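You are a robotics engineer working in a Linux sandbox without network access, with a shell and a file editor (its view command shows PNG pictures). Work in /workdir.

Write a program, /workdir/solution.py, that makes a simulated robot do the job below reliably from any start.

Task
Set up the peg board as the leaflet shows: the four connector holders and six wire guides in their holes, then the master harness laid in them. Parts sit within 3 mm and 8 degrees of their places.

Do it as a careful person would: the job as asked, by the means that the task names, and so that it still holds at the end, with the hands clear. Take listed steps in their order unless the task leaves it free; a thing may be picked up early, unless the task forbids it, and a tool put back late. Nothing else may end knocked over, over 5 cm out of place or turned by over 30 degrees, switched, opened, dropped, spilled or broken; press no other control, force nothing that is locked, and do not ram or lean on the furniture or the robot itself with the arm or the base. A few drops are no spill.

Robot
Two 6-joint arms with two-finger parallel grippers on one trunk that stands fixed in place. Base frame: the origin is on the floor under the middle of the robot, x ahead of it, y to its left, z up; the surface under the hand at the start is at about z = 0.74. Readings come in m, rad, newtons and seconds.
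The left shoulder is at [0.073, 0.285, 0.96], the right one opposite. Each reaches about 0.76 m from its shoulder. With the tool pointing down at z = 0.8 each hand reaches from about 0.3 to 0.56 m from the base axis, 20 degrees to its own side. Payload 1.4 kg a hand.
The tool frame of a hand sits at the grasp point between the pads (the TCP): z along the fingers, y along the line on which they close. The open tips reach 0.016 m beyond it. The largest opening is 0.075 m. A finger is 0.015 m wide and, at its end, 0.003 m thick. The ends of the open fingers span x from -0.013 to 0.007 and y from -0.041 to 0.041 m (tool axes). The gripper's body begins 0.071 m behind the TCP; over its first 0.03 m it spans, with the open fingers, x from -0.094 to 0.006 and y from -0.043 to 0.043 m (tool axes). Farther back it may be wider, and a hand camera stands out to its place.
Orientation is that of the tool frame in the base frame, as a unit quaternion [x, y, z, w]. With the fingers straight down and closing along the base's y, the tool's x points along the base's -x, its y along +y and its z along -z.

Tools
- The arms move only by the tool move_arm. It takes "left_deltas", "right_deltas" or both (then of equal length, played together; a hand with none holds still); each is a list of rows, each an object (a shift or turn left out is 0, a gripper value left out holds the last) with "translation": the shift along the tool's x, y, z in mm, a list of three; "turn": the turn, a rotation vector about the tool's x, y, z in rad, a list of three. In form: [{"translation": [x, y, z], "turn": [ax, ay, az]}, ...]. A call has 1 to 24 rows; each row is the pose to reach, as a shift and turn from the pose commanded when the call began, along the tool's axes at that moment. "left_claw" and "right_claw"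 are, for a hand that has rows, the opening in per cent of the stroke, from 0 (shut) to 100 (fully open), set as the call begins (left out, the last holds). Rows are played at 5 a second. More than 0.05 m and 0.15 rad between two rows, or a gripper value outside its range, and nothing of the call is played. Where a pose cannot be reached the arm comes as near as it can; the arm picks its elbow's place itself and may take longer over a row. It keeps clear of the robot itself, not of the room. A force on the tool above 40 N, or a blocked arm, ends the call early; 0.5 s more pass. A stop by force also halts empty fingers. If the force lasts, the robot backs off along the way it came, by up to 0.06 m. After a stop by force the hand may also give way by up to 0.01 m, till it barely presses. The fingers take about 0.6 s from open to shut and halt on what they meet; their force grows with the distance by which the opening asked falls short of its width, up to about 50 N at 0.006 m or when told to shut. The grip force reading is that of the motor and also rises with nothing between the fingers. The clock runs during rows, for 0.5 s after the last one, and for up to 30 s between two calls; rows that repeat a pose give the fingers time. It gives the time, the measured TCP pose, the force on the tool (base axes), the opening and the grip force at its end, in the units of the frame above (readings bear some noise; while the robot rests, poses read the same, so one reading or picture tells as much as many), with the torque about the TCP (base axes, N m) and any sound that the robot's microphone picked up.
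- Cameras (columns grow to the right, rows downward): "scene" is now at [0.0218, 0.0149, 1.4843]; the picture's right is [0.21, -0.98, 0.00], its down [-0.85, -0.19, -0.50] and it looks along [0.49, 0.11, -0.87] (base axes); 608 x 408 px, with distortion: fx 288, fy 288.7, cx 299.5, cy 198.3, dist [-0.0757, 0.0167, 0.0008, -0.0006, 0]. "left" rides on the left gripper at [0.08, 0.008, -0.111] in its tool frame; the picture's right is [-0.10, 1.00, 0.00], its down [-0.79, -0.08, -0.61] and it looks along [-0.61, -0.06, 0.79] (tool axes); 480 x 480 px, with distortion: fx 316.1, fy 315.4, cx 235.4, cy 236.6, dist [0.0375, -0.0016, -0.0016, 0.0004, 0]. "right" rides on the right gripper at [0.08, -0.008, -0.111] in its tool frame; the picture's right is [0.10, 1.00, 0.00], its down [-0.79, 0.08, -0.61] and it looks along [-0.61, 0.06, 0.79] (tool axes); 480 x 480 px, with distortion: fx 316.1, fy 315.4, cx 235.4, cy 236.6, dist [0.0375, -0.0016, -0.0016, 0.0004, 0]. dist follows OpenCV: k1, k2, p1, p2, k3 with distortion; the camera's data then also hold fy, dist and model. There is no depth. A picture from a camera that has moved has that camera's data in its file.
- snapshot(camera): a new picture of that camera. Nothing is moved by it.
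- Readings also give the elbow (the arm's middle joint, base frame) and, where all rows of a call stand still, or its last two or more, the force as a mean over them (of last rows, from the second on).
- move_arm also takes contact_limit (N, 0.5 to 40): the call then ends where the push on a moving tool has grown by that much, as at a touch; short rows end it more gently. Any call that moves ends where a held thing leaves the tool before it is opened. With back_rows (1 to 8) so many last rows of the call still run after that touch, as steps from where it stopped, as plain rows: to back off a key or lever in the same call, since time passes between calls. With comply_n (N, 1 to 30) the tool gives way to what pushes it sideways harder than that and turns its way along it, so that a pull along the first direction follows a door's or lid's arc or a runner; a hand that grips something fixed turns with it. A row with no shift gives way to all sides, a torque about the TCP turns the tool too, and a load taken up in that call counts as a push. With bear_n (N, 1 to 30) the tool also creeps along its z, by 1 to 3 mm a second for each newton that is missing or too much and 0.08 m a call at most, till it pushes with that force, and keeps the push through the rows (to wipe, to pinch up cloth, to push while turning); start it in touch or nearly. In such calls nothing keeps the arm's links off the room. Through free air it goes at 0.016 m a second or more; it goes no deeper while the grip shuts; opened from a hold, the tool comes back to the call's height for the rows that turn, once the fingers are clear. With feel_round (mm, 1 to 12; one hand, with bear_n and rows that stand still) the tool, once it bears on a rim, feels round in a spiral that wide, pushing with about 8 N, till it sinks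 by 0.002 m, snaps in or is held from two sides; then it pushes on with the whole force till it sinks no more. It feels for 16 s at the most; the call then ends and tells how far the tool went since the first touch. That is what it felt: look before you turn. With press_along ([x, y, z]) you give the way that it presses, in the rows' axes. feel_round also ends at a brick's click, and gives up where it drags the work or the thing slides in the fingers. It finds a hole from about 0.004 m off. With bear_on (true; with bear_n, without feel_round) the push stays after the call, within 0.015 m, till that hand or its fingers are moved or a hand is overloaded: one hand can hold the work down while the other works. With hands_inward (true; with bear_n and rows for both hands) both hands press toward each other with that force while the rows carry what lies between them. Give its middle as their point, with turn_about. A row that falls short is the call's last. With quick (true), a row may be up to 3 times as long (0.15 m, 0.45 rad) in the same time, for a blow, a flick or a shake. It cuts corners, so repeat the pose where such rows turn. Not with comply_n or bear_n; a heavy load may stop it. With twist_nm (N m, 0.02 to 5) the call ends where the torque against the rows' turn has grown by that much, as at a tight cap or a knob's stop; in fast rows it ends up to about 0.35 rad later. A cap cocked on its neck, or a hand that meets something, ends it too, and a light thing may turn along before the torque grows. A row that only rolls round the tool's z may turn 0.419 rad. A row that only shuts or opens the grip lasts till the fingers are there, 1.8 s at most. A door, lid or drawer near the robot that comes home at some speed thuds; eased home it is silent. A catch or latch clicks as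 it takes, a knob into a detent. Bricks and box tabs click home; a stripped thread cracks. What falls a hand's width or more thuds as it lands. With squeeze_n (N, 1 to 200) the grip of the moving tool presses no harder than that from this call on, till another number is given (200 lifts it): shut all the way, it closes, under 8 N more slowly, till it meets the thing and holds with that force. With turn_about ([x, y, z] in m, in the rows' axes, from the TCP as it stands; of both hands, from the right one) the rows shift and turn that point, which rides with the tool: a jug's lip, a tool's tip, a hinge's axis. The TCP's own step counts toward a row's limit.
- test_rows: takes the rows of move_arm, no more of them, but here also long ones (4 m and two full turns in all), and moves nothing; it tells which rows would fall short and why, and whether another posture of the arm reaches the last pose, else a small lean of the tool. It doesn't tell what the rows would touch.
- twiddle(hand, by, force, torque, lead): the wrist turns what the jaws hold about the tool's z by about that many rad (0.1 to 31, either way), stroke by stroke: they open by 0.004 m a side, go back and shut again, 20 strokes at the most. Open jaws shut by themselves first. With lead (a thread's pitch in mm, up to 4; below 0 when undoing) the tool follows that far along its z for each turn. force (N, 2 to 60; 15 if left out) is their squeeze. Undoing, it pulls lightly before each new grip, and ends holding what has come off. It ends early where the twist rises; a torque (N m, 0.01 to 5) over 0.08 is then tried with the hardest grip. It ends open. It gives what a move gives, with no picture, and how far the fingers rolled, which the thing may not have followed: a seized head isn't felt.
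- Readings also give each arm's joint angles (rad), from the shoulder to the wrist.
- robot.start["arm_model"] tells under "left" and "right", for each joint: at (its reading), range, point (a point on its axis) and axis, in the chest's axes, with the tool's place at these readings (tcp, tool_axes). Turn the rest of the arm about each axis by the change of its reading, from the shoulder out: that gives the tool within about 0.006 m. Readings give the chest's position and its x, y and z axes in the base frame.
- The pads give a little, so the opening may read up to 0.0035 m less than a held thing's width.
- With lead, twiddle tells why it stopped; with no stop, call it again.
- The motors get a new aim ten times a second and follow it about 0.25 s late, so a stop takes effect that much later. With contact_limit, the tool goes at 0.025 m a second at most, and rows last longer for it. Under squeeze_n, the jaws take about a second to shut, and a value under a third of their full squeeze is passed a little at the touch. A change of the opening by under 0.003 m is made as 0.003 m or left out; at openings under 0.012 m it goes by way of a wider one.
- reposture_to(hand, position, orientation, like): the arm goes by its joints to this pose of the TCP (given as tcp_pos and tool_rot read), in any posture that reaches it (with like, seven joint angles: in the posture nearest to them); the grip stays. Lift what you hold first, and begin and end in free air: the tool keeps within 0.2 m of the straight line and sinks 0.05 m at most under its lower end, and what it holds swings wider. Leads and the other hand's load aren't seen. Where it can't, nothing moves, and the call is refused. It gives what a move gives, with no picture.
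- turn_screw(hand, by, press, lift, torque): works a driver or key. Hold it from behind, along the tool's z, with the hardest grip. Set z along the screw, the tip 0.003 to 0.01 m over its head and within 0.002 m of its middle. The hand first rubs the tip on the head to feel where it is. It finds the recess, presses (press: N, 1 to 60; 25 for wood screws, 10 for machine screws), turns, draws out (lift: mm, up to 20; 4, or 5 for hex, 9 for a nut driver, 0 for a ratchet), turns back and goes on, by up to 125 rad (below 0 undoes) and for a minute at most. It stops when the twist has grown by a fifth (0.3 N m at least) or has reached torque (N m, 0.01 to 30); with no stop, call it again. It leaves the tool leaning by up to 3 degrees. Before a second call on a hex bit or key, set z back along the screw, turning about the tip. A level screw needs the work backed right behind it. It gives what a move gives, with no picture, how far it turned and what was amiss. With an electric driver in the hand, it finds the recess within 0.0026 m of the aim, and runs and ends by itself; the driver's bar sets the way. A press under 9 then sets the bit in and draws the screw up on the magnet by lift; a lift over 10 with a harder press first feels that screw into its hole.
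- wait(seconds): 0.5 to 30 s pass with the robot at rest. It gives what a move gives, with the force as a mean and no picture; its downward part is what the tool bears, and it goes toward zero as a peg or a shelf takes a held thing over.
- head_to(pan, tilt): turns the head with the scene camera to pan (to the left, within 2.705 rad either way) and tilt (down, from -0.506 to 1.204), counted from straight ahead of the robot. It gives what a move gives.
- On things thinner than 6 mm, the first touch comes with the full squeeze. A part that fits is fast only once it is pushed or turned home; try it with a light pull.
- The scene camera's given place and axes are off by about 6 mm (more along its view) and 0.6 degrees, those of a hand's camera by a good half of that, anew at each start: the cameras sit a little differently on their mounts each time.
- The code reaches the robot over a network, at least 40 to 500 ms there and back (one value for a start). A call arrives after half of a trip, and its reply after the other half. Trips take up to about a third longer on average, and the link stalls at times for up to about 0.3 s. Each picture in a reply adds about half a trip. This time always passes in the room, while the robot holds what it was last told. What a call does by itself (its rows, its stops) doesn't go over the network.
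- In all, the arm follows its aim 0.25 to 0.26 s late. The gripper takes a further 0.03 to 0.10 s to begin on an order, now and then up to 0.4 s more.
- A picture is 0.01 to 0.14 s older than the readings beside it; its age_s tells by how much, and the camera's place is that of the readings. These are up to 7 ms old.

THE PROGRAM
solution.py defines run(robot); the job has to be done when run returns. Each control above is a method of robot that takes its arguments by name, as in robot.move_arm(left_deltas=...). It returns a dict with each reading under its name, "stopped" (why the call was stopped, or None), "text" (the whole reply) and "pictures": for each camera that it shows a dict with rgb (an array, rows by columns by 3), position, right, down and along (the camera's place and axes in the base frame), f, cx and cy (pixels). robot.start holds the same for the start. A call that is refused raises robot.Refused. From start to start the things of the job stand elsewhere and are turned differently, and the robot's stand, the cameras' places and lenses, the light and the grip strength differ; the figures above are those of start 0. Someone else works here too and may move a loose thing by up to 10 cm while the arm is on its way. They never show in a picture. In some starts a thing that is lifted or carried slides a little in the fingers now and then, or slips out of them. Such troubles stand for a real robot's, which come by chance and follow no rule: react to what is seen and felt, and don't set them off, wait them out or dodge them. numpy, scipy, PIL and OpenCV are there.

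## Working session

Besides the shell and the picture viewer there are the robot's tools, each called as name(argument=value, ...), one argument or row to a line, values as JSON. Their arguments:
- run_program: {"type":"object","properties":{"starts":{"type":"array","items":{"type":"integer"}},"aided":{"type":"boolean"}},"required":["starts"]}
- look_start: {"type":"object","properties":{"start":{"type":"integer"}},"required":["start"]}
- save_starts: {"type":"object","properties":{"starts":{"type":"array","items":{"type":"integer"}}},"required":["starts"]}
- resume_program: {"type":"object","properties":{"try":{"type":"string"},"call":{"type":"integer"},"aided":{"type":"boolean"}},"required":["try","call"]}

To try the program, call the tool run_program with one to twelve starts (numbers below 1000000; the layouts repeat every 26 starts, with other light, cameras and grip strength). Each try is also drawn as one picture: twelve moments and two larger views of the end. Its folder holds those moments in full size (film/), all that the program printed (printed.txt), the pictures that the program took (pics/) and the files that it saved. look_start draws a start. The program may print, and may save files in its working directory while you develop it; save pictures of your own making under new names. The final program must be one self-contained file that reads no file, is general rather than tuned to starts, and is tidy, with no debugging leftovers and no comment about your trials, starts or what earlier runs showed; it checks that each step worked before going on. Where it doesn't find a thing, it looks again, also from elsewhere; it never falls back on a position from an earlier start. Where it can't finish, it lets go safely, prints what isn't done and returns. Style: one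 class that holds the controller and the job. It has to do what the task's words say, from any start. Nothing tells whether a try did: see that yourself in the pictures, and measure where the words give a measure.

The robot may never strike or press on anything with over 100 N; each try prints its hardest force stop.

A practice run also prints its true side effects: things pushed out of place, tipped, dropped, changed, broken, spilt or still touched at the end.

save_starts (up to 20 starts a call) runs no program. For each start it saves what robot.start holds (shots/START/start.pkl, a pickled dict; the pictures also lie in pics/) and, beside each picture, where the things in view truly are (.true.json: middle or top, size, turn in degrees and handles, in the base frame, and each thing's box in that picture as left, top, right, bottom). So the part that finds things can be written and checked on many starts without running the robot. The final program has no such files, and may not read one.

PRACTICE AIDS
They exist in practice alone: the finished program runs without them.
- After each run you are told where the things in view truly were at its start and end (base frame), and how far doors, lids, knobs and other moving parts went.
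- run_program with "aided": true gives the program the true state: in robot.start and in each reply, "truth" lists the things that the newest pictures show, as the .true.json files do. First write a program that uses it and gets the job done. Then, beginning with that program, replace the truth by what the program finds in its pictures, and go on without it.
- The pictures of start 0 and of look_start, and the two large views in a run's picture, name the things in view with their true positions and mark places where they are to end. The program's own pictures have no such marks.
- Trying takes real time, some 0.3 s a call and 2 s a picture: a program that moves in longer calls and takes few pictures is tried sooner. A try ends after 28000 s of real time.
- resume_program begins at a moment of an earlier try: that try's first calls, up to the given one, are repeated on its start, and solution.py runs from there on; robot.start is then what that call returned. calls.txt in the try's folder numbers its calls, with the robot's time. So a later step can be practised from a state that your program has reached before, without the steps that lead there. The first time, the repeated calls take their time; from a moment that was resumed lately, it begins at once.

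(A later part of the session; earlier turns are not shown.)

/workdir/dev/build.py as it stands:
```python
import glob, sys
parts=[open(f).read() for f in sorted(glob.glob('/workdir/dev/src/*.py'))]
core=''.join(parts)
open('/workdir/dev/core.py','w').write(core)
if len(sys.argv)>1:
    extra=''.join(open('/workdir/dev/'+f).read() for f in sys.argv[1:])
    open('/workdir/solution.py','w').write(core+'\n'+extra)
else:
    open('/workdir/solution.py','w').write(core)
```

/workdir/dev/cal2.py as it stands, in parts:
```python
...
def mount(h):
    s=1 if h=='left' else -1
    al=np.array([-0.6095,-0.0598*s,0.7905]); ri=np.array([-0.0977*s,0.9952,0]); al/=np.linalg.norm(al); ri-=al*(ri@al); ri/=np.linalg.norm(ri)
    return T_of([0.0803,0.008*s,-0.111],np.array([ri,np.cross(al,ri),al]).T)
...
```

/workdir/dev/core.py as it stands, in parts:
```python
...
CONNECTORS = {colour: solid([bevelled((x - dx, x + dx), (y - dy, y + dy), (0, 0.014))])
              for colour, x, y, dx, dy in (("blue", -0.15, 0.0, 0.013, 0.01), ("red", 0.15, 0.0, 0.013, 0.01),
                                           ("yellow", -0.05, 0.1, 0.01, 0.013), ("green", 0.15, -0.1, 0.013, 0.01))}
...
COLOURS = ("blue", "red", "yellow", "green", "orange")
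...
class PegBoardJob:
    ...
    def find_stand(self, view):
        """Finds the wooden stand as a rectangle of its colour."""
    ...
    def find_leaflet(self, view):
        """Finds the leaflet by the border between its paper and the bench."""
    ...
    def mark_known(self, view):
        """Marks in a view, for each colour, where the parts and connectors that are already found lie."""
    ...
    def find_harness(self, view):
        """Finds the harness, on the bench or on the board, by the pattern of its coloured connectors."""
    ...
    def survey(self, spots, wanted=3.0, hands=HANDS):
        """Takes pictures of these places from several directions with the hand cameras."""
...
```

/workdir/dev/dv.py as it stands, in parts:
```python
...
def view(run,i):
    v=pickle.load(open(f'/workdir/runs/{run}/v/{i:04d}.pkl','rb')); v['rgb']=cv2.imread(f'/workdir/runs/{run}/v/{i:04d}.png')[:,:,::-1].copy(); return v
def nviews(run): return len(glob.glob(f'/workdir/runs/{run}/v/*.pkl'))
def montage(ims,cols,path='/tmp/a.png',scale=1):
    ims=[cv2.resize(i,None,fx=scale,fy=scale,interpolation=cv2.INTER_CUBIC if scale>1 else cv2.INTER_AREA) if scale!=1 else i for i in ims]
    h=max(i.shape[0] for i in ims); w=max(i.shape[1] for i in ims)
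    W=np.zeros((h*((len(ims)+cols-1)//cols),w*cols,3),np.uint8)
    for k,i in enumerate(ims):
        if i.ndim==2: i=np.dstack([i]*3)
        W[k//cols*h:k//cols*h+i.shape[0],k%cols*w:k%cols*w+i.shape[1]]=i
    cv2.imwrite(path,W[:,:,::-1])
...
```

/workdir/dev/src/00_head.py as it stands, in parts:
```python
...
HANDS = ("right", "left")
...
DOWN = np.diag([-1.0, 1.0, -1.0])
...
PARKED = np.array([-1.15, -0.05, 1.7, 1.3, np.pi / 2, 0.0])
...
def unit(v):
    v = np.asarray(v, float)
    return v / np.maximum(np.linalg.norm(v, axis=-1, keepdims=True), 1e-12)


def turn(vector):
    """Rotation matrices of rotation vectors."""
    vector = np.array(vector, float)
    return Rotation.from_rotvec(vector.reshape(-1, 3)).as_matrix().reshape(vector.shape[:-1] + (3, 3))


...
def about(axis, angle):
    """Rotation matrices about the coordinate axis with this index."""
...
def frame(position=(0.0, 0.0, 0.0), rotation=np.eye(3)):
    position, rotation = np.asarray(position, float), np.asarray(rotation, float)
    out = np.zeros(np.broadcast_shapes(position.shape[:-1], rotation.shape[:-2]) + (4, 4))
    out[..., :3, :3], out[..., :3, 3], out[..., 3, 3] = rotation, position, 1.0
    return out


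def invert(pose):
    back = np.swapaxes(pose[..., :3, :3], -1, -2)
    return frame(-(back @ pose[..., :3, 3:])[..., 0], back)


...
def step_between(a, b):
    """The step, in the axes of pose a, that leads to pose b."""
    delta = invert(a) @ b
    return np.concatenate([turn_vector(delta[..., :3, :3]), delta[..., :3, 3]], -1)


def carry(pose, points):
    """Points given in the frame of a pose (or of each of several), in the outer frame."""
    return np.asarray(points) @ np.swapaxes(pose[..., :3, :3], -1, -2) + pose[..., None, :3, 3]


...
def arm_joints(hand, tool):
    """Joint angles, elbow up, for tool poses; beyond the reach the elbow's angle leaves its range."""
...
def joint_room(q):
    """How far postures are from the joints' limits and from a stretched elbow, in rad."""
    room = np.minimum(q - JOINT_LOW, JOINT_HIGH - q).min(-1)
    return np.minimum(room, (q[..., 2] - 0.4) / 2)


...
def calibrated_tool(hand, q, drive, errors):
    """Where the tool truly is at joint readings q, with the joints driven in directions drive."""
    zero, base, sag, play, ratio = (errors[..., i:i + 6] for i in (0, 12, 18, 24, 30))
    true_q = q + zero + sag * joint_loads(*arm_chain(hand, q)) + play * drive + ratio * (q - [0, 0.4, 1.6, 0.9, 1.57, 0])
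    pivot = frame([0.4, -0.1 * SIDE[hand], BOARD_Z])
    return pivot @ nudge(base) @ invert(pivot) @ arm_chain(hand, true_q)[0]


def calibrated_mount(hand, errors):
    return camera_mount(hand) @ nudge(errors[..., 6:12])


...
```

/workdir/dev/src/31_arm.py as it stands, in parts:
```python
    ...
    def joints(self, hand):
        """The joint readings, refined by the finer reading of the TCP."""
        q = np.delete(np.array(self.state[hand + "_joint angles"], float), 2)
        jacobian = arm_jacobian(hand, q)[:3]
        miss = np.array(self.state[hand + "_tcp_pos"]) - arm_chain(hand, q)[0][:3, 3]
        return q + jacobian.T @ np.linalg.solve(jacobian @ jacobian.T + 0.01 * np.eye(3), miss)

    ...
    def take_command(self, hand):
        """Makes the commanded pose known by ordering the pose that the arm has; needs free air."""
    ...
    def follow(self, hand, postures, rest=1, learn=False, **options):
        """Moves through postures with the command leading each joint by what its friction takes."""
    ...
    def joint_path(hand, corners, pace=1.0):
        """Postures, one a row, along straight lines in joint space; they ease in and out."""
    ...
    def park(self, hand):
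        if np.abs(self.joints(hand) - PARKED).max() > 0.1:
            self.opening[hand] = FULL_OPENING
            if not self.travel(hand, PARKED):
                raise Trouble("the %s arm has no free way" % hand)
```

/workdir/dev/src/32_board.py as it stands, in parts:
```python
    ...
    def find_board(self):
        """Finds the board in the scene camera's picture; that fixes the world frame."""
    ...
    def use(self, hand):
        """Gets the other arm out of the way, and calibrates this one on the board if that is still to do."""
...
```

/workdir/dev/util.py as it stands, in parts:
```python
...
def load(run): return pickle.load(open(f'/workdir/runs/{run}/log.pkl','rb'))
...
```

View /tmp/a.png

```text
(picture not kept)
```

```bash
cd /workdir/dev; sed -i 's|"yellow": \[(hue - amber) / 3, (85 - hue) / 5, (purity - 0.27) / 0.06\],|"yellow": [(hue - amber) / 3, (80 - hue) / 5, (purity - 0.27) / 0.06, (chroma - 0.13 * level) / 8],|' src/20_vision.py
cat > spy.py <<'EOF'

import pickle, time, os
np.set_printoptions(precision=4, suppress=True, linewidth=200)
class Spy(PegBoardJob):
    def __init__(s, robot):
        super().__init__(robot); s.f=open('log.txt','w'); s.nv=0; s.nc=0; os.makedirs('v',exist_ok=True); s.moves=open('moves.pkl','wb')
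    def log(s,*a): print('[%d %.0f %.0f]'%(s.nc,s.state['clock'],time.process_time()),*a,file=s.f,flush=True)
    def call(s,control,**kw):
        s.nc+=1
        r=super().call(control,**kw)
        if r.get('truth'): s.truth=r['truth']
        if r.get('stopped') or 'reach' in r['text']: s.log('STOP',control,r.get('stopped'),[l for l in r['text'].split('\n') if 'reach' in l])
        return r
    def play(s,hand,aims,**o):
        q0=s.joints(hand); c0=arm_joints(hand,s.command[hand]); r=super().play(hand,aims,**o)
        pickle.dump(dict(hand=hand,call=s.nc,q0=q0,c0=c0,aims=np.array(aims),q=s.joints(hand),stop=r,force=s.state[hand+'_contact_force'],held=bool(s.held)),s.moves); s.moves.flush()
        return r
    def look(s,camera):
        err={h:s.errors[h].copy() for h in HANDS}
        v=super().look(camera); s.nv+=1; v['id']=s.nv
        d={k:x for k,x in v.items() if k not in('rgb','maps')}; d['truth']=getattr(s,'truth',None); d['board']=s.board; d['call']=s.nc; d['mount']=s.mount.get(camera)
        d['white']=np.median(s.whites[camera] or [np.full(3,200.)],0); d['stand']=s.stand; d['leaflet']=s.leaflet
        d['things']=[{k:x for k,x in p.items() if k in('kind','colour','pose','seat')} for p in s.parts+[s.harness]]; d['held']=s.held and s.held['in hand']
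        pickle.dump(d,open('v/%04d.pkl'%s.nv,'wb')); os.link(sorted(f.path for f in os.scandir('pics') if f.name.endswith(camera+'.png'))[-1],'v/%04d.png'%s.nv) if 0 else cv2.imwrite('v/%04d.png'%s.nv,v['rgb'][:,:,::-1])
        msg=''
        if camera in HANDS and v['fixed']:
            pre=calibrated_tool(camera,v['q'],v['drive'],err[camera])@calibrated_mount(camera,err[camera])@invert(s.mount[camera]); e=step_between(pre,v['tool'])
            msg='holes %d pred err mm %s deg %.2f'%(v['found'].sum(),np.round(pre[:3,:3]@e[3:]*1000,1),np.degrees(np.linalg.norm(e[:3])))
        s.log('view',s.nv,camera,v['fixed'],msg)
        return v
EOF
cat > exp6.py <<'EOF'
def run(robot):
    s=Spy(robot)
    for h in HANDS: s.take_command(h); s.follow(h,s.joint_path(h,[s.joints(h),PARKED]),rest=2)
    s.find_board(); v=s.look('scene')
    s.find_stand(v); s.find_leaflet(v); s.find_harness(v); s.mark_known(v)
    spots=[p for c in COLOURS for p in s.spots(v,c)]; s.log('spots',len(spots),s.stand is not None,s.leaflet is not None,s.harness['pose'] is not None)
    s.use('right'); s.log('SURVEY')
    vs=s.survey(spots); s.log('DONE',len(vs))
    s.use('left'); s.log('HARNESS')
    vs=s.survey(carry(s.harness['pose'],[c['middle'] for c in CONNECTORS.values()]),1.5,('left',)); s.log('DONE',len(vs))
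    s.park('left')
EOF
python3 build.py spy.py exp6.py; df -h /workdir | tail -1; du -sh /workdir/runs
```

```text
/dev/vda        252G  3.1G   79G   4% /
1.3G	/workdir/runs
```

run_program(
  starts=[0,1,2,3,4,5],
  aided=true,
)

```text
start 0: the program ran to its end; ended at 151 s after 93 calls; force stops 0; side effects: none; picture: runs/014_start0/film.png
truly, at the start (base frame, m): wire guide middle [0.291, -0.44, 0.768], turned -100.0 degrees; wire guide middle [0.416, -0.223, 0.757], turned -90.0 degrees; wire guide middle [0.555, -0.227, 0.768], turned -83.0 degrees; wire guide middle [0.546, -0.11, 0.768], turned 35.0 degrees; wire guide middle [0.617, -0.28, 0.768], turned -51.0 degrees; wire guide middle [0.622, -0.335, 0.768], turned -52.0 degrees; connector holder middle [0.42, -0.449, 0.758], turned -85.0 degrees; connector holder middle [0.564, -0.33, 0.757], turned -64.0 degrees; connector holder middle [0.353, -0.446, 0.758], turned 69.0 degrees; connector holder middle [0.217, -0.208, 0.758], turned -165.0 degrees; master harness middle [0.399, 0.38, 0.748], turned -131.0 degrees; peg stand middle [0.385, -0.33, 0.75], turned -90.0 degrees
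truly, at the end (base frame, m): wire guide middle [0.291, -0.44, 0.768], turned -100.0 degrees; wire guide middle [0.416, -0.223, 0.757], turned -90.0 degrees; wire guide middle [0.555, -0.227, 0.768], turned -83.0 degrees; wire guide middle [0.546, -0.11, 0.768], turned 35.0 degrees; wire guide middle [0.617, -0.28, 0.768], turned -51.0 degrees; wire guide middle [0.622, -0.335, 0.768], turned -52.0 degrees; connector holder middle [0.42, -0.449, 0.758], turned -85.0 degrees; connector holder middle [0.564, -0.33, 0.757], turned -64.0 degrees; connector holder middle [0.353, -0.446, 0.758], turned 69.0 degrees; connector holder middle [0.217, -0.208, 0.758], turned -165.0 degrees; master harness middle [0.399, 0.38, 0.748], turned -131.0 degrees; wire spool middle [0.27, -0.735, 0.77], turned 0.0 degrees; parts bin middle [0.29, 0.725, 0.777], turned -178.0 degrees; peg stand middle [0.385, -0.33, 0.75], turned -90.0 degrees

start 1: the program ran to its end; ended at 178 s after 93 calls; force stops 0; side effects: none; picture: runs/014_start1/film.png
truly, at the start (base frame, m): wire guide middle [0.443, -0.335, 0.756], turned 90.0 degrees; wire guide middle [0.207, -0.194, 0.768], turned 163.0 degrees; wire guide middle [0.573, -0.269, 0.768], turned 143.0 degrees; wire guide middle [0.249, -0.562, 0.768], turned -99.0 degrees; wire guide middle [0.586, -0.331, 0.768], turned -70.0 degrees; wire guide middle [0.525, -0.328, 0.768], turned 68.0 degrees; connector holder middle [0.323, -0.554, 0.761], turned 5.0 degrees; connector holder middle [0.539, -0.103, 0.757], turned 68.0 degrees; connector holder middle [0.552, -0.174, 0.761], turned 11.0 degrees; connector holder middle [0.287, -0.322, 0.758], turned -99.0 degrees; master harness middle [0.474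, 0.271, 0.748], turned -112.0 degrees; peg stand middle [0.385, -0.43, 0.75], turned -90.0 degrees
truly, at the end (base frame, m): wire guide middle [0.443, -0.335, 0.756], turned 90.0 degrees; wire guide middle [0.207, -0.194, 0.768], turned 163.0 degrees; wire guide middle [0.573, -0.269, 0.768], turned 143.0 degrees; wire guide middle [0.249, -0.562, 0.768], turned -99.0 degrees; wire guide middle [0.586, -0.331, 0.768], turned -70.0 degrees; wire guide middle [0.525, -0.328, 0.768], turned 68.0 degrees; connector holder middle [0.323, -0.554, 0.761], turned 5.0 degrees; connector holder middle [0.539, -0.103, 0.757], turned 68.0 degrees; connector holder middle [0.552, -0.174, 0.761], turned 11.0 degrees; connector holder middle [0.287, -0.322, 0.758], turned -99.0 degrees; master harness middle [0.474, 0.271, 0.748], turned -112.0 degrees; parts bin middle [0.29, 0.625, 0.777], turned -178.0 degrees; peg stand middle [0.385, -0.43, 0.75], turned -90.0 degrees; wire spool middle [0.27, -0.835, 0.77], turned 0.0 degrees

start 2: the program ran to its end; ended at 154 s after 95 calls; force stops 0; side effects: none; picture: runs/014_start2/film.png
truly, at the start (base frame, m): wire guide middle [0.611, -0.243, 0.768], turned -104.0 degrees; wire guide middle [0.455, -0.28, 0.768], turned -125.0 degrees; wire guide middle [0.635, -0.153, 0.768], turned 99.0 degrees; wire guide middle [0.46, -0.543, 0.768], turned -85.0 degrees; wire guide middle [0.428, -0.563, 0.754], turned -159.0 degrees; wire guide middle [0.583, -0.515, 0.768], turned 18.0 degrees; connector holder middle [0.396, -0.489, 0.758], turned -92.0 degrees; connector holder middle [0.612, -0.073, 0.761], turned -134.0 degrees; connector holder middle [0.613, -0.385, 0.761], turned -26.0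 degrees; connector holder middle [0.253, -0.251, 0.758], turned -172.0 degrees; master harness middle [0.439, 0.288, 0.748], turned 97.0 degrees; wire spool middle [0.32, -0.785, 0.77], turned 0.0 degrees; parts bin middle [0.34, 0.675, 0.777], turned -178.0 degrees; peg stand middle [0.435, -0.38, 0.75], turned -90.0 degrees
truly, at the end (base frame, m): wire guide middle [0.611, -0.243, 0.768], turned -104.0 degrees; wire guide middle [0.455, -0.28, 0.768], turned -125.0 degrees; wire guide middle [0.635, -0.153, 0.768], turned 99.0 degrees; wire guide middle [0.46, -0.543, 0.768], turned -85.0 degrees; wire guide middle [0.428, -0.563, 0.754], turned -159.0 degrees; wire guide middle [0.583, -0.515, 0.768], turned 18.0 degrees; connector holder middle [0.396, -0.489, 0.758], turned -92.0 degrees; connector holder middle [0.612, -0.073, 0.761], turned -134.0 degrees; connector holder middle [0.613, -0.385, 0.761], turned -26.0 degrees; connector holder middle [0.253, -0.251, 0.758], turned -172.0 degrees; master harness middle [0.439, 0.288, 0.748], turned 97.0 degrees; parts bin middle [0.34, 0.675, 0.777], turned -178.0 degrees; wire spool middle [0.32, -0.785, 0.77], turned 0.0 degrees; peg stand middle [0.435, -0.38, 0.75], turned -90.0 degrees

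start 3: the program crashed; ended at 148 s after 79 calls; force stops 0; side effects: none; picture: runs/014_start3/film.png
truly, at the start (base frame, m): wire guide middle [0.602, -0.292, 0.768], turned 117.0 degrees; wire guide middle [0.258, -0.431, 0.768], turned -10.0 degrees; wire guide middle [0.316, -0.594, 0.768], turned -12.0 degrees; wire guide middle [0.276, -0.367, 0.768], turned 93.0 degrees; wire guide middle [0.514, -0.598, 0.768], turned 37.0 degrees; wire guide middle [0.278, -0.284, 0.768], turned 7.0 degrees; connector holder middle [0.532, -0.376, 0.758], turned -93.0 degrees; connector holder middle [0.608, -0.207, 0.761], turned 165.0 degrees; connector holder middle [0.703, -0.47, 0.761], turned 54.0 degrees; connector holder middle [0.26, -0.208, 0.758], turned 164.0 degrees; master harness middle [0.488, 0.219, 0.748], turned 105.0 degrees; peg stand middle [0.435, -0.48, 0.75], turned -90.0 degrees
truly, at the end (base frame, m): wire guide middle [0.602, -0.292, 0.768], turned 117.0 degrees; wire guide middle [0.258, -0.431, 0.768], turned -10.0 degrees; wire guide middle [0.316, -0.594, 0.768], turned -12.0 degrees; wire guide middle [0.276, -0.367, 0.768], turned 93.0 degrees; wire guide middle [0.514, -0.598, 0.768], turned 37.0 degrees; wire guide middle [0.278, -0.284, 0.768], turned 7.0 degrees; connector holder middle [0.532, -0.376, 0.758], turned -93.0 degrees; connector holder middle [0.608, -0.207, 0.761], turned 165.0 degrees; connector holder middle [0.703, -0.47, 0.761], turned 54.0 degrees; connector holder middle [0.26, -0.208, 0.758], turned 164.0 degrees; master harness middle [0.488, 0.219, 0.748], turned 105.0 degrees; peg stand middle [0.435, -0.48, 0.75], turned -90.0 degrees; leaflet middle [0.781, -0.155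, 0.873], turned -82.0 degrees
Traceback (most recent call last):
  File "solution.py", line 1172, in run
    vs=s.survey(spots); s.log('DONE',len(vs))
  File "solution.py", line 1083, in survey
    self.use(hand)
    ~~~~~~~~^^^^^^
  File "solution.py", line 952, in use
    raise Trouble("the %s hand's camera did not find the board" % hand)
<run_path>.Trouble: the left hand's camera did not find the board

start 4: the program ran to its end; ended at 166 s after 90 calls; force stops 0; side effects: none; picture: runs/014_start4/film.png
truly, at the start (base frame, m): wire guide middle [0.309, -0.462, 0.768], turned -8.0 degrees; wire guide middle [0.232, -0.448, 0.768], turned 21.0 degrees; wire guide middle [0.545, -0.051, 0.768], turned -160.0 degrees; wire guide middle [0.218, -0.234, 0.768], turned 99.0 degrees; wire guide middle [0.39, -0.498, 0.768], turned -164.0 degrees; wire guide middle [0.63, -0.263, 0.768], turned -32.0 degrees; connector holder middle [0.302, -0.227, 0.758], turned -89.0 degrees; connector holder middle [0.506, -0.434, 0.757], turned 9.0 degrees; connector holder middle [0.581, -0.2, 0.761], turned 71.0 degrees; connector holder middle [0.492, -0.225, 0.761], turned 1.0 degrees; master harness middle [0.398, 0.362, 0.748], turned 132.0 degrees; peg stand middle [0.385, -0.33, 0.75], turned -90.0 degrees
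truly, at the end (base frame, m): wire guide middle [0.309, -0.462, 0.768], turned -8.0 degrees; wire guide middle [0.232, -0.448, 0.768], turned 21.0 degrees; wire guide middle [0.545, -0.051, 0.768], turned -160.0 degrees; wire guide middle [0.218, -0.234, 0.768], turned 99.0 degrees; wire guide middle [0.39, -0.498, 0.768], turned -164.0 degrees; wire guide middle [0.63, -0.263, 0.768], turned -32.0 degrees; connector holder middle [0.302, -0.227, 0.758], turned -89.0 degrees; connector holder middle [0.506, -0.434, 0.757], turned 9.0 degrees; connector holder middle [0.581, -0.2, 0.761], turned 71.0 degrees; connector holder middle [0.492, -0.225, 0.761], turned 1.0 degrees; master harness middle [0.398, 0.362, 0.748], turned 132.0 degrees; parts bin middle [0.29, 0.725, 0.777], turned -178.0 degrees; wire spool middle [0.27, -0.735, 0.77], turned 0.0 degrees; peg stand middle [0.385, -0.33, 0.75], turned -90.0 degrees

start 5: the program crashed; ended at 123 s after 65 calls; force stops 0; side effects: none; picture: runs/014_start5/film.png
truly, at the start (base frame, m): wire guide middle [0.276, -0.364, 0.768], turned -158.0 degrees; wire guide middle [0.268, -0.478, 0.768], turned -48.0 degrees; wire guide middle [0.272, -0.209, 0.768], turned -158.0 degrees; wire guide middle [0.389, -0.588, 0.768], turned 78.0 degrees; wire guide middle [0.698, -0.483, 0.768], turned -81.0 degrees; wire guide middle [0.424, -0.642, 0.768], turned -108.0 degrees; connector holder middle [0.624, -0.361, 0.761], turned 90.0 degrees; connector holder middle [0.447, -0.584, 0.761], turned 14.0 degrees; connector holder middle [0.541, -0.666, 0.761], turned -88.0 degrees; connector holder middle [0.673, -0.433, 0.761], turned 44.0 degrees; master harness middle [0.411, 0.234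, 0.748], turned -101.0 degrees; peg stand middle [0.435, -0.48, 0.75], turned -90.0 degrees
truly, at the end (base frame, m): wire guide middle [0.276, -0.364, 0.768], turned -158.0 degrees; wire guide middle [0.268, -0.478, 0.768], turned -48.0 degrees; wire guide middle [0.272, -0.209, 0.768], turned -158.0 degrees; wire guide middle [0.698, -0.483, 0.768], turned -81.0 degrees; connector holder middle [0.624, -0.361, 0.761], turned 90.0 degrees; connector holder middle [0.673, -0.433, 0.761], turned 44.0 degrees; master harness middle [0.411, 0.234, 0.748], turned -101.0 degrees; peg stand middle [0.435, -0.48, 0.75], turned -90.0 degrees; parts bin middle [0.34, 0.575, 0.777], turned -178.0 degrees
Traceback (most recent call last):
  File "solution.py", line 1172, in run
    vs=s.survey(spots); s.log('DONE',len(vs))
  File "solution.py", line 1103, in survey
    if self.travel(hand, posture):
       ~~~~~~~~~~~^^^^^^^^^^^^^^^
  File "solution.py", line 755, in travel
    raise Trouble("the %s arm was stopped on its way" % hand)
<run_path>.Trouble: the right arm was stopped on its way
```

```bash
cd /workdir/runs; tail -14 014_start3/log.txt | cut -c1-150; tail -4 014_start5/log.txt | cut -c1-400; grep -h -E "spots|DONE|SURVEY|HARNESS" 014_start*/log.txt | tr '\n' ' '; tail -2 014_start5/calls.txt | cut -c1-300; cd ../dev; python3 -c "
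from dv import *
import pickle
f=open('/workdir/runs/014_start5/moves.pkl','rb'); M=[]
try:
    while 1: M.append(pickle.load(f))
except EOFError: pass
m=M[-1]; print(m['q0'],m['aims'][-1],m['q'],len(m['aims']))
print(m['aims'][::3])
r='014_start3'; n=nviews(r); montage([view(r,i)['rgb'] for i in range(n-5,n+1)],6,scale=0.65)"
```

```text
[49 84 4] view 22 right False 
[51 87 4] view 23 right False 
[53 91 4] view 24 right True holes 8 pred err mm [-0.8 -0.5  1. ] deg 0.30
[55 94 4] view 25 right True holes 5 pred err mm [0.5 0.  0.6] deg 0.25
[57 97 4] view 26 right True holes 5 pred err mm [0.5 0.1 0.2] deg 0.14
[59 101 4] view 27 right False 
[61 106 4] view 28 right False 
[63 110 4] view 29 right True holes 5 pred err mm [-1.   0.6  0.6] deg 0.10
[65 114 4] view 30 right False 
[67 118 4] view 31 right False 
[70 127 4] view 32 right True holes 6 pred err mm [-0.3  0.2 -0.4] deg 0.18
[75 141 4] view 33 left True holes 16 pred err mm [-4.   1.6  1. ] deg 3.41
[77 144 4] view 34 left True holes 24 pred err mm [ 3.1 -0.1  0.7] deg 0.45
[79 148 5] view 35 left True holes 22 pred err mm [-0.8 -0.5  0. ] deg 0.29
[60 112 4] view 27 right True holes 8 pred err mm [-0.2  0.2 -0.1] deg 0.06
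[62 116 4] view 28 right True holes 18 pred err mm [0.2 0.2 0.1] deg 0.08
[64 120 4] view 29 right True holes 5 pred err mm [-0.9  0.3  0.5] deg 0.41
[65 123 4] STOP move_arm None ["right hand out of reach, approached as far as the arm can: row 9 (row 9: the arm would meet the robot's body; short by 0.008 m and 0.07 rad)"]
[9 13 2] spots 10 True True True [23 37 3] SURVEY [64 99 4] DONE 20 [81 129 5] HARNESS [92 146 5] DONE 5 [9 14 2] spots 10 True True True [25 44 3] SURVEY [67 121 4] DONE 20 [80 149 4] HARNESS [91 171 5] DONE 5 [8 11 2] spots 9 True True True [26 40 3] SURVEY [82 125 5] DONE 21 [82 125 5] HARNESS [93 147 5] DONE 5 [9 14 2] spots 10 True True True [27 45 3] SURVEY [9 14 2] spots 10 True True True [26 46 3] SURVEY [64 115 4] DONE 19 [80 144 5] HARNESS [89 162 5] DONE 4 [9 15 2] spots 10 True True True [27 50 3] SURVEY 64 120.4 s snapshot
65 123.3 s move_arm
[ 0.1291 -0.0324  2.5061  0.6555  1.5411  1.5271] [-0.588  -0.3542  2.4353  0.867   1.3662 -0.7485] [-0.2893 -0.2216  2.4749  0.7723  1.4494  0.1972] 17
[[ 0.0963 -0.0695  2.4938  0.6731  1.5248  1.4328]
 [-0.0638 -0.1361  2.4801  0.7185  1.4877  0.9223]
 [-0.2229 -0.2023  2.4665  0.7636  1.4508  0.4152]
 [-0.3808 -0.268   2.453   0.8083  1.4142 -0.088 ]
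 [-0.5367 -0.3328  2.4396  0.8525  1.3781 -0.585 ]
 [-0.588  -0.3542  2.4353  0.867   1.3662 -0.7485]]
```

View /tmp/a.png

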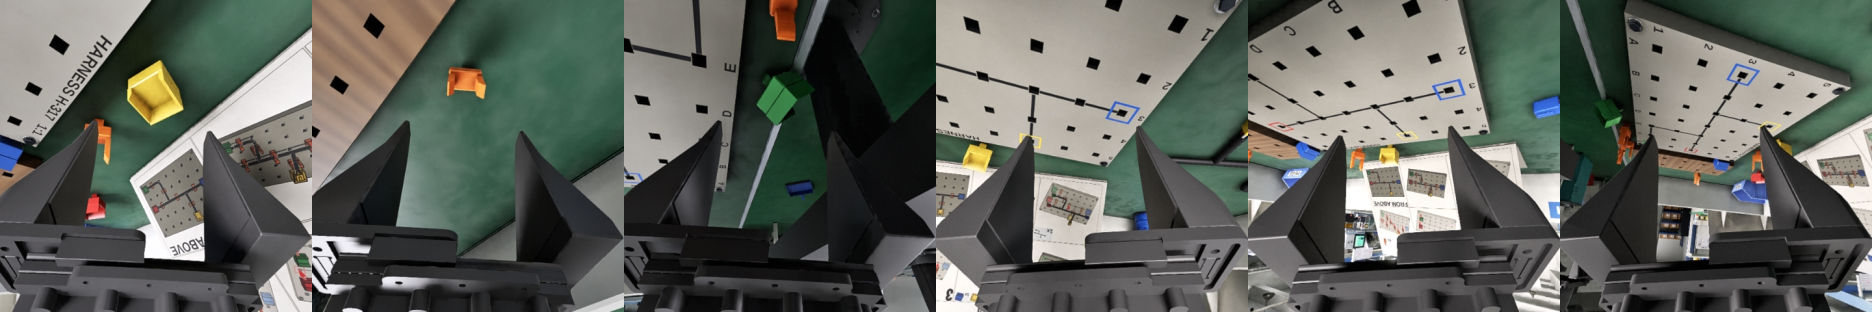

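```bash
cd /workdir/dev; cat > exp7.py <<'EOF'
def run(robot):
    s=Spy(robot); h='right'; rg=np.random.default_rng(1); out=[]
    s.take_command('left'); s.follow('left',s.joint_path('left',[s.joints('left'),PARKED]),rest=2)
    s.take_command(h); home=np.array([0,0.2,1.5,1.3,np.pi/2,0]); s.follow(h,s.joint_path(h,[s.joints(h),home]),rest=2); s.take_command(h)
    while len(out)<420:
        R=turn(unit([*rg.normal(size=2),0])*rg.uniform(0,1.0))@about(2,rg.uniform(-2.6,2.6))@DOWN
        a=rg.uniform(-0.9,1.35); d=np.array([np.cos(a),np.sin(a),0]); z=rg.uniform(0.765,0.95)
        T=frame(np.array([0.06,-0.3,z])+np.linspace(0.36,0.13,24)[:,None]*d,R); q=arm_joints(h,T)
        ok=np.cumprod(joint_room(q)>0.02).astype(bool)
        if ok.sum()<10: continue
        T=T[ok]; st=step_between(s.command[h],T)
        try: r=robot.test_rows(right_deltas=[{"translation":(1000*x[3:]).tolist(),"turn":x[:3].tolist()} for x in st])
        except robot.Refused as e: out.append((q[ok],'REFUSED '+str(e))); continue
        out.append((q[ok],r['text']))
    pickle.dump(out,open('probe.pkl','wb'))
EOF
python3 build.py spy.py exp7.py
```

```text
(no output)
```

run_program(
  starts=[5],
  aided=true,
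)

```text
start 5: the program ran to its end; ended at 180 s after 426 calls; force stops 0; side effects: none; picture: runs/015_start5/film.png
truly, at the start (base frame, m): wire guide middle [0.276, -0.364, 0.768], turned -158.0 degrees; wire guide middle [0.268, -0.478, 0.768], turned -48.0 degrees; wire guide middle [0.272, -0.209, 0.768], turned -158.0 degrees; wire guide middle [0.389, -0.588, 0.768], turned 78.0 degrees; wire guide middle [0.698, -0.483, 0.768], turned -81.0 degrees; wire guide middle [0.424, -0.642, 0.768], turned -108.0 degrees; connector holder middle [0.624, -0.361, 0.761], turned 90.0 degrees; connector holder middle [0.447, -0.584, 0.761], turned 14.0 degrees; connector holder middle [0.541, -0.666, 0.761], turned -88.0 degrees; connector holder middle [0.673, -0.433, 0.761], turned 44.0 degrees; master harness middle [0.411, 0.234, 0.748], turned -101.0 degrees; peg stand middle [0.435, -0.48, 0.75], turned -90.0 degrees
truly, at the end (base frame, m): wire guide middle [0.276, -0.364, 0.768], turned -158.0 degrees; wire guide middle [0.268, -0.478, 0.768], turned -48.0 degrees; wire guide middle [0.272, -0.209, 0.768], turned -158.0 degrees; wire guide middle [0.389, -0.588, 0.768], turned 78.0 degrees; wire guide middle [0.424, -0.642, 0.768], turned -108.0 degrees; connector holder middle [0.624, -0.361, 0.761], turned 90.0 degrees; connector holder middle [0.447, -0.584, 0.761], turned 14.0 degrees; connector holder middle [0.541, -0.666, 0.761], turned -88.0 degrees; connector holder middle [0.673, -0.433, 0.761], turned 44.0 degrees; master harness middle [0.411, 0.234, 0.748], turned -101.0 degrees; parts bin middle [0.34, 0.575, 0.777], turned -178.0 degrees; peg stand middle [0.435, -0.48, 0.75], turned -90.0 degrees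; leaflet middle [0.723, -0.08, 0.873], turned -79.0 degrees
```

```bash
cd /workdir/dev; python3 -c "
import pickle,re,collections
O=pickle.load(open('/workdir/runs/015_start5/probe.pkl','rb'))
C=collections.Counter(re.sub(r'[-\d.]+(, [-\d.]+)*','#',t)[:260] for q,t in O)
for k,n in C.most_common(6): print(n,k)
print([t for q,t in O if 'body' in t][:2])"
```

```text
199 right hand would fall short: row # (row #: the arm would meet the robot's body; short by # m and # rad; no clear posture reaches the last pose from here)
115 right hand would fall short: row # (row #: the arm would meet the robot's body; short by # m and # rad; no clear posture reaches the last pose from here; it does with the tool turned by [#] rad about the base axes)
105 every row is in reach
1 right hand would fall short: row # (row #: joint # at its end (# is at the shoulder); short by # m and # rad; another posture of the arm reaches the last pose)
["right hand would fall short: row 20, 21, 22, 23, 24 (row 20: the arm would meet the robot's body; short by 0.012 m and 0.0 rad; no clear posture reaches the last pose from here)", "right hand would fall short: row 20, 21, 22, 23, 24 (row 20: the arm would meet the robot's body; short by 0.01 m and 0.0 rad; no clear posture reaches the last pose from here)"]
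```

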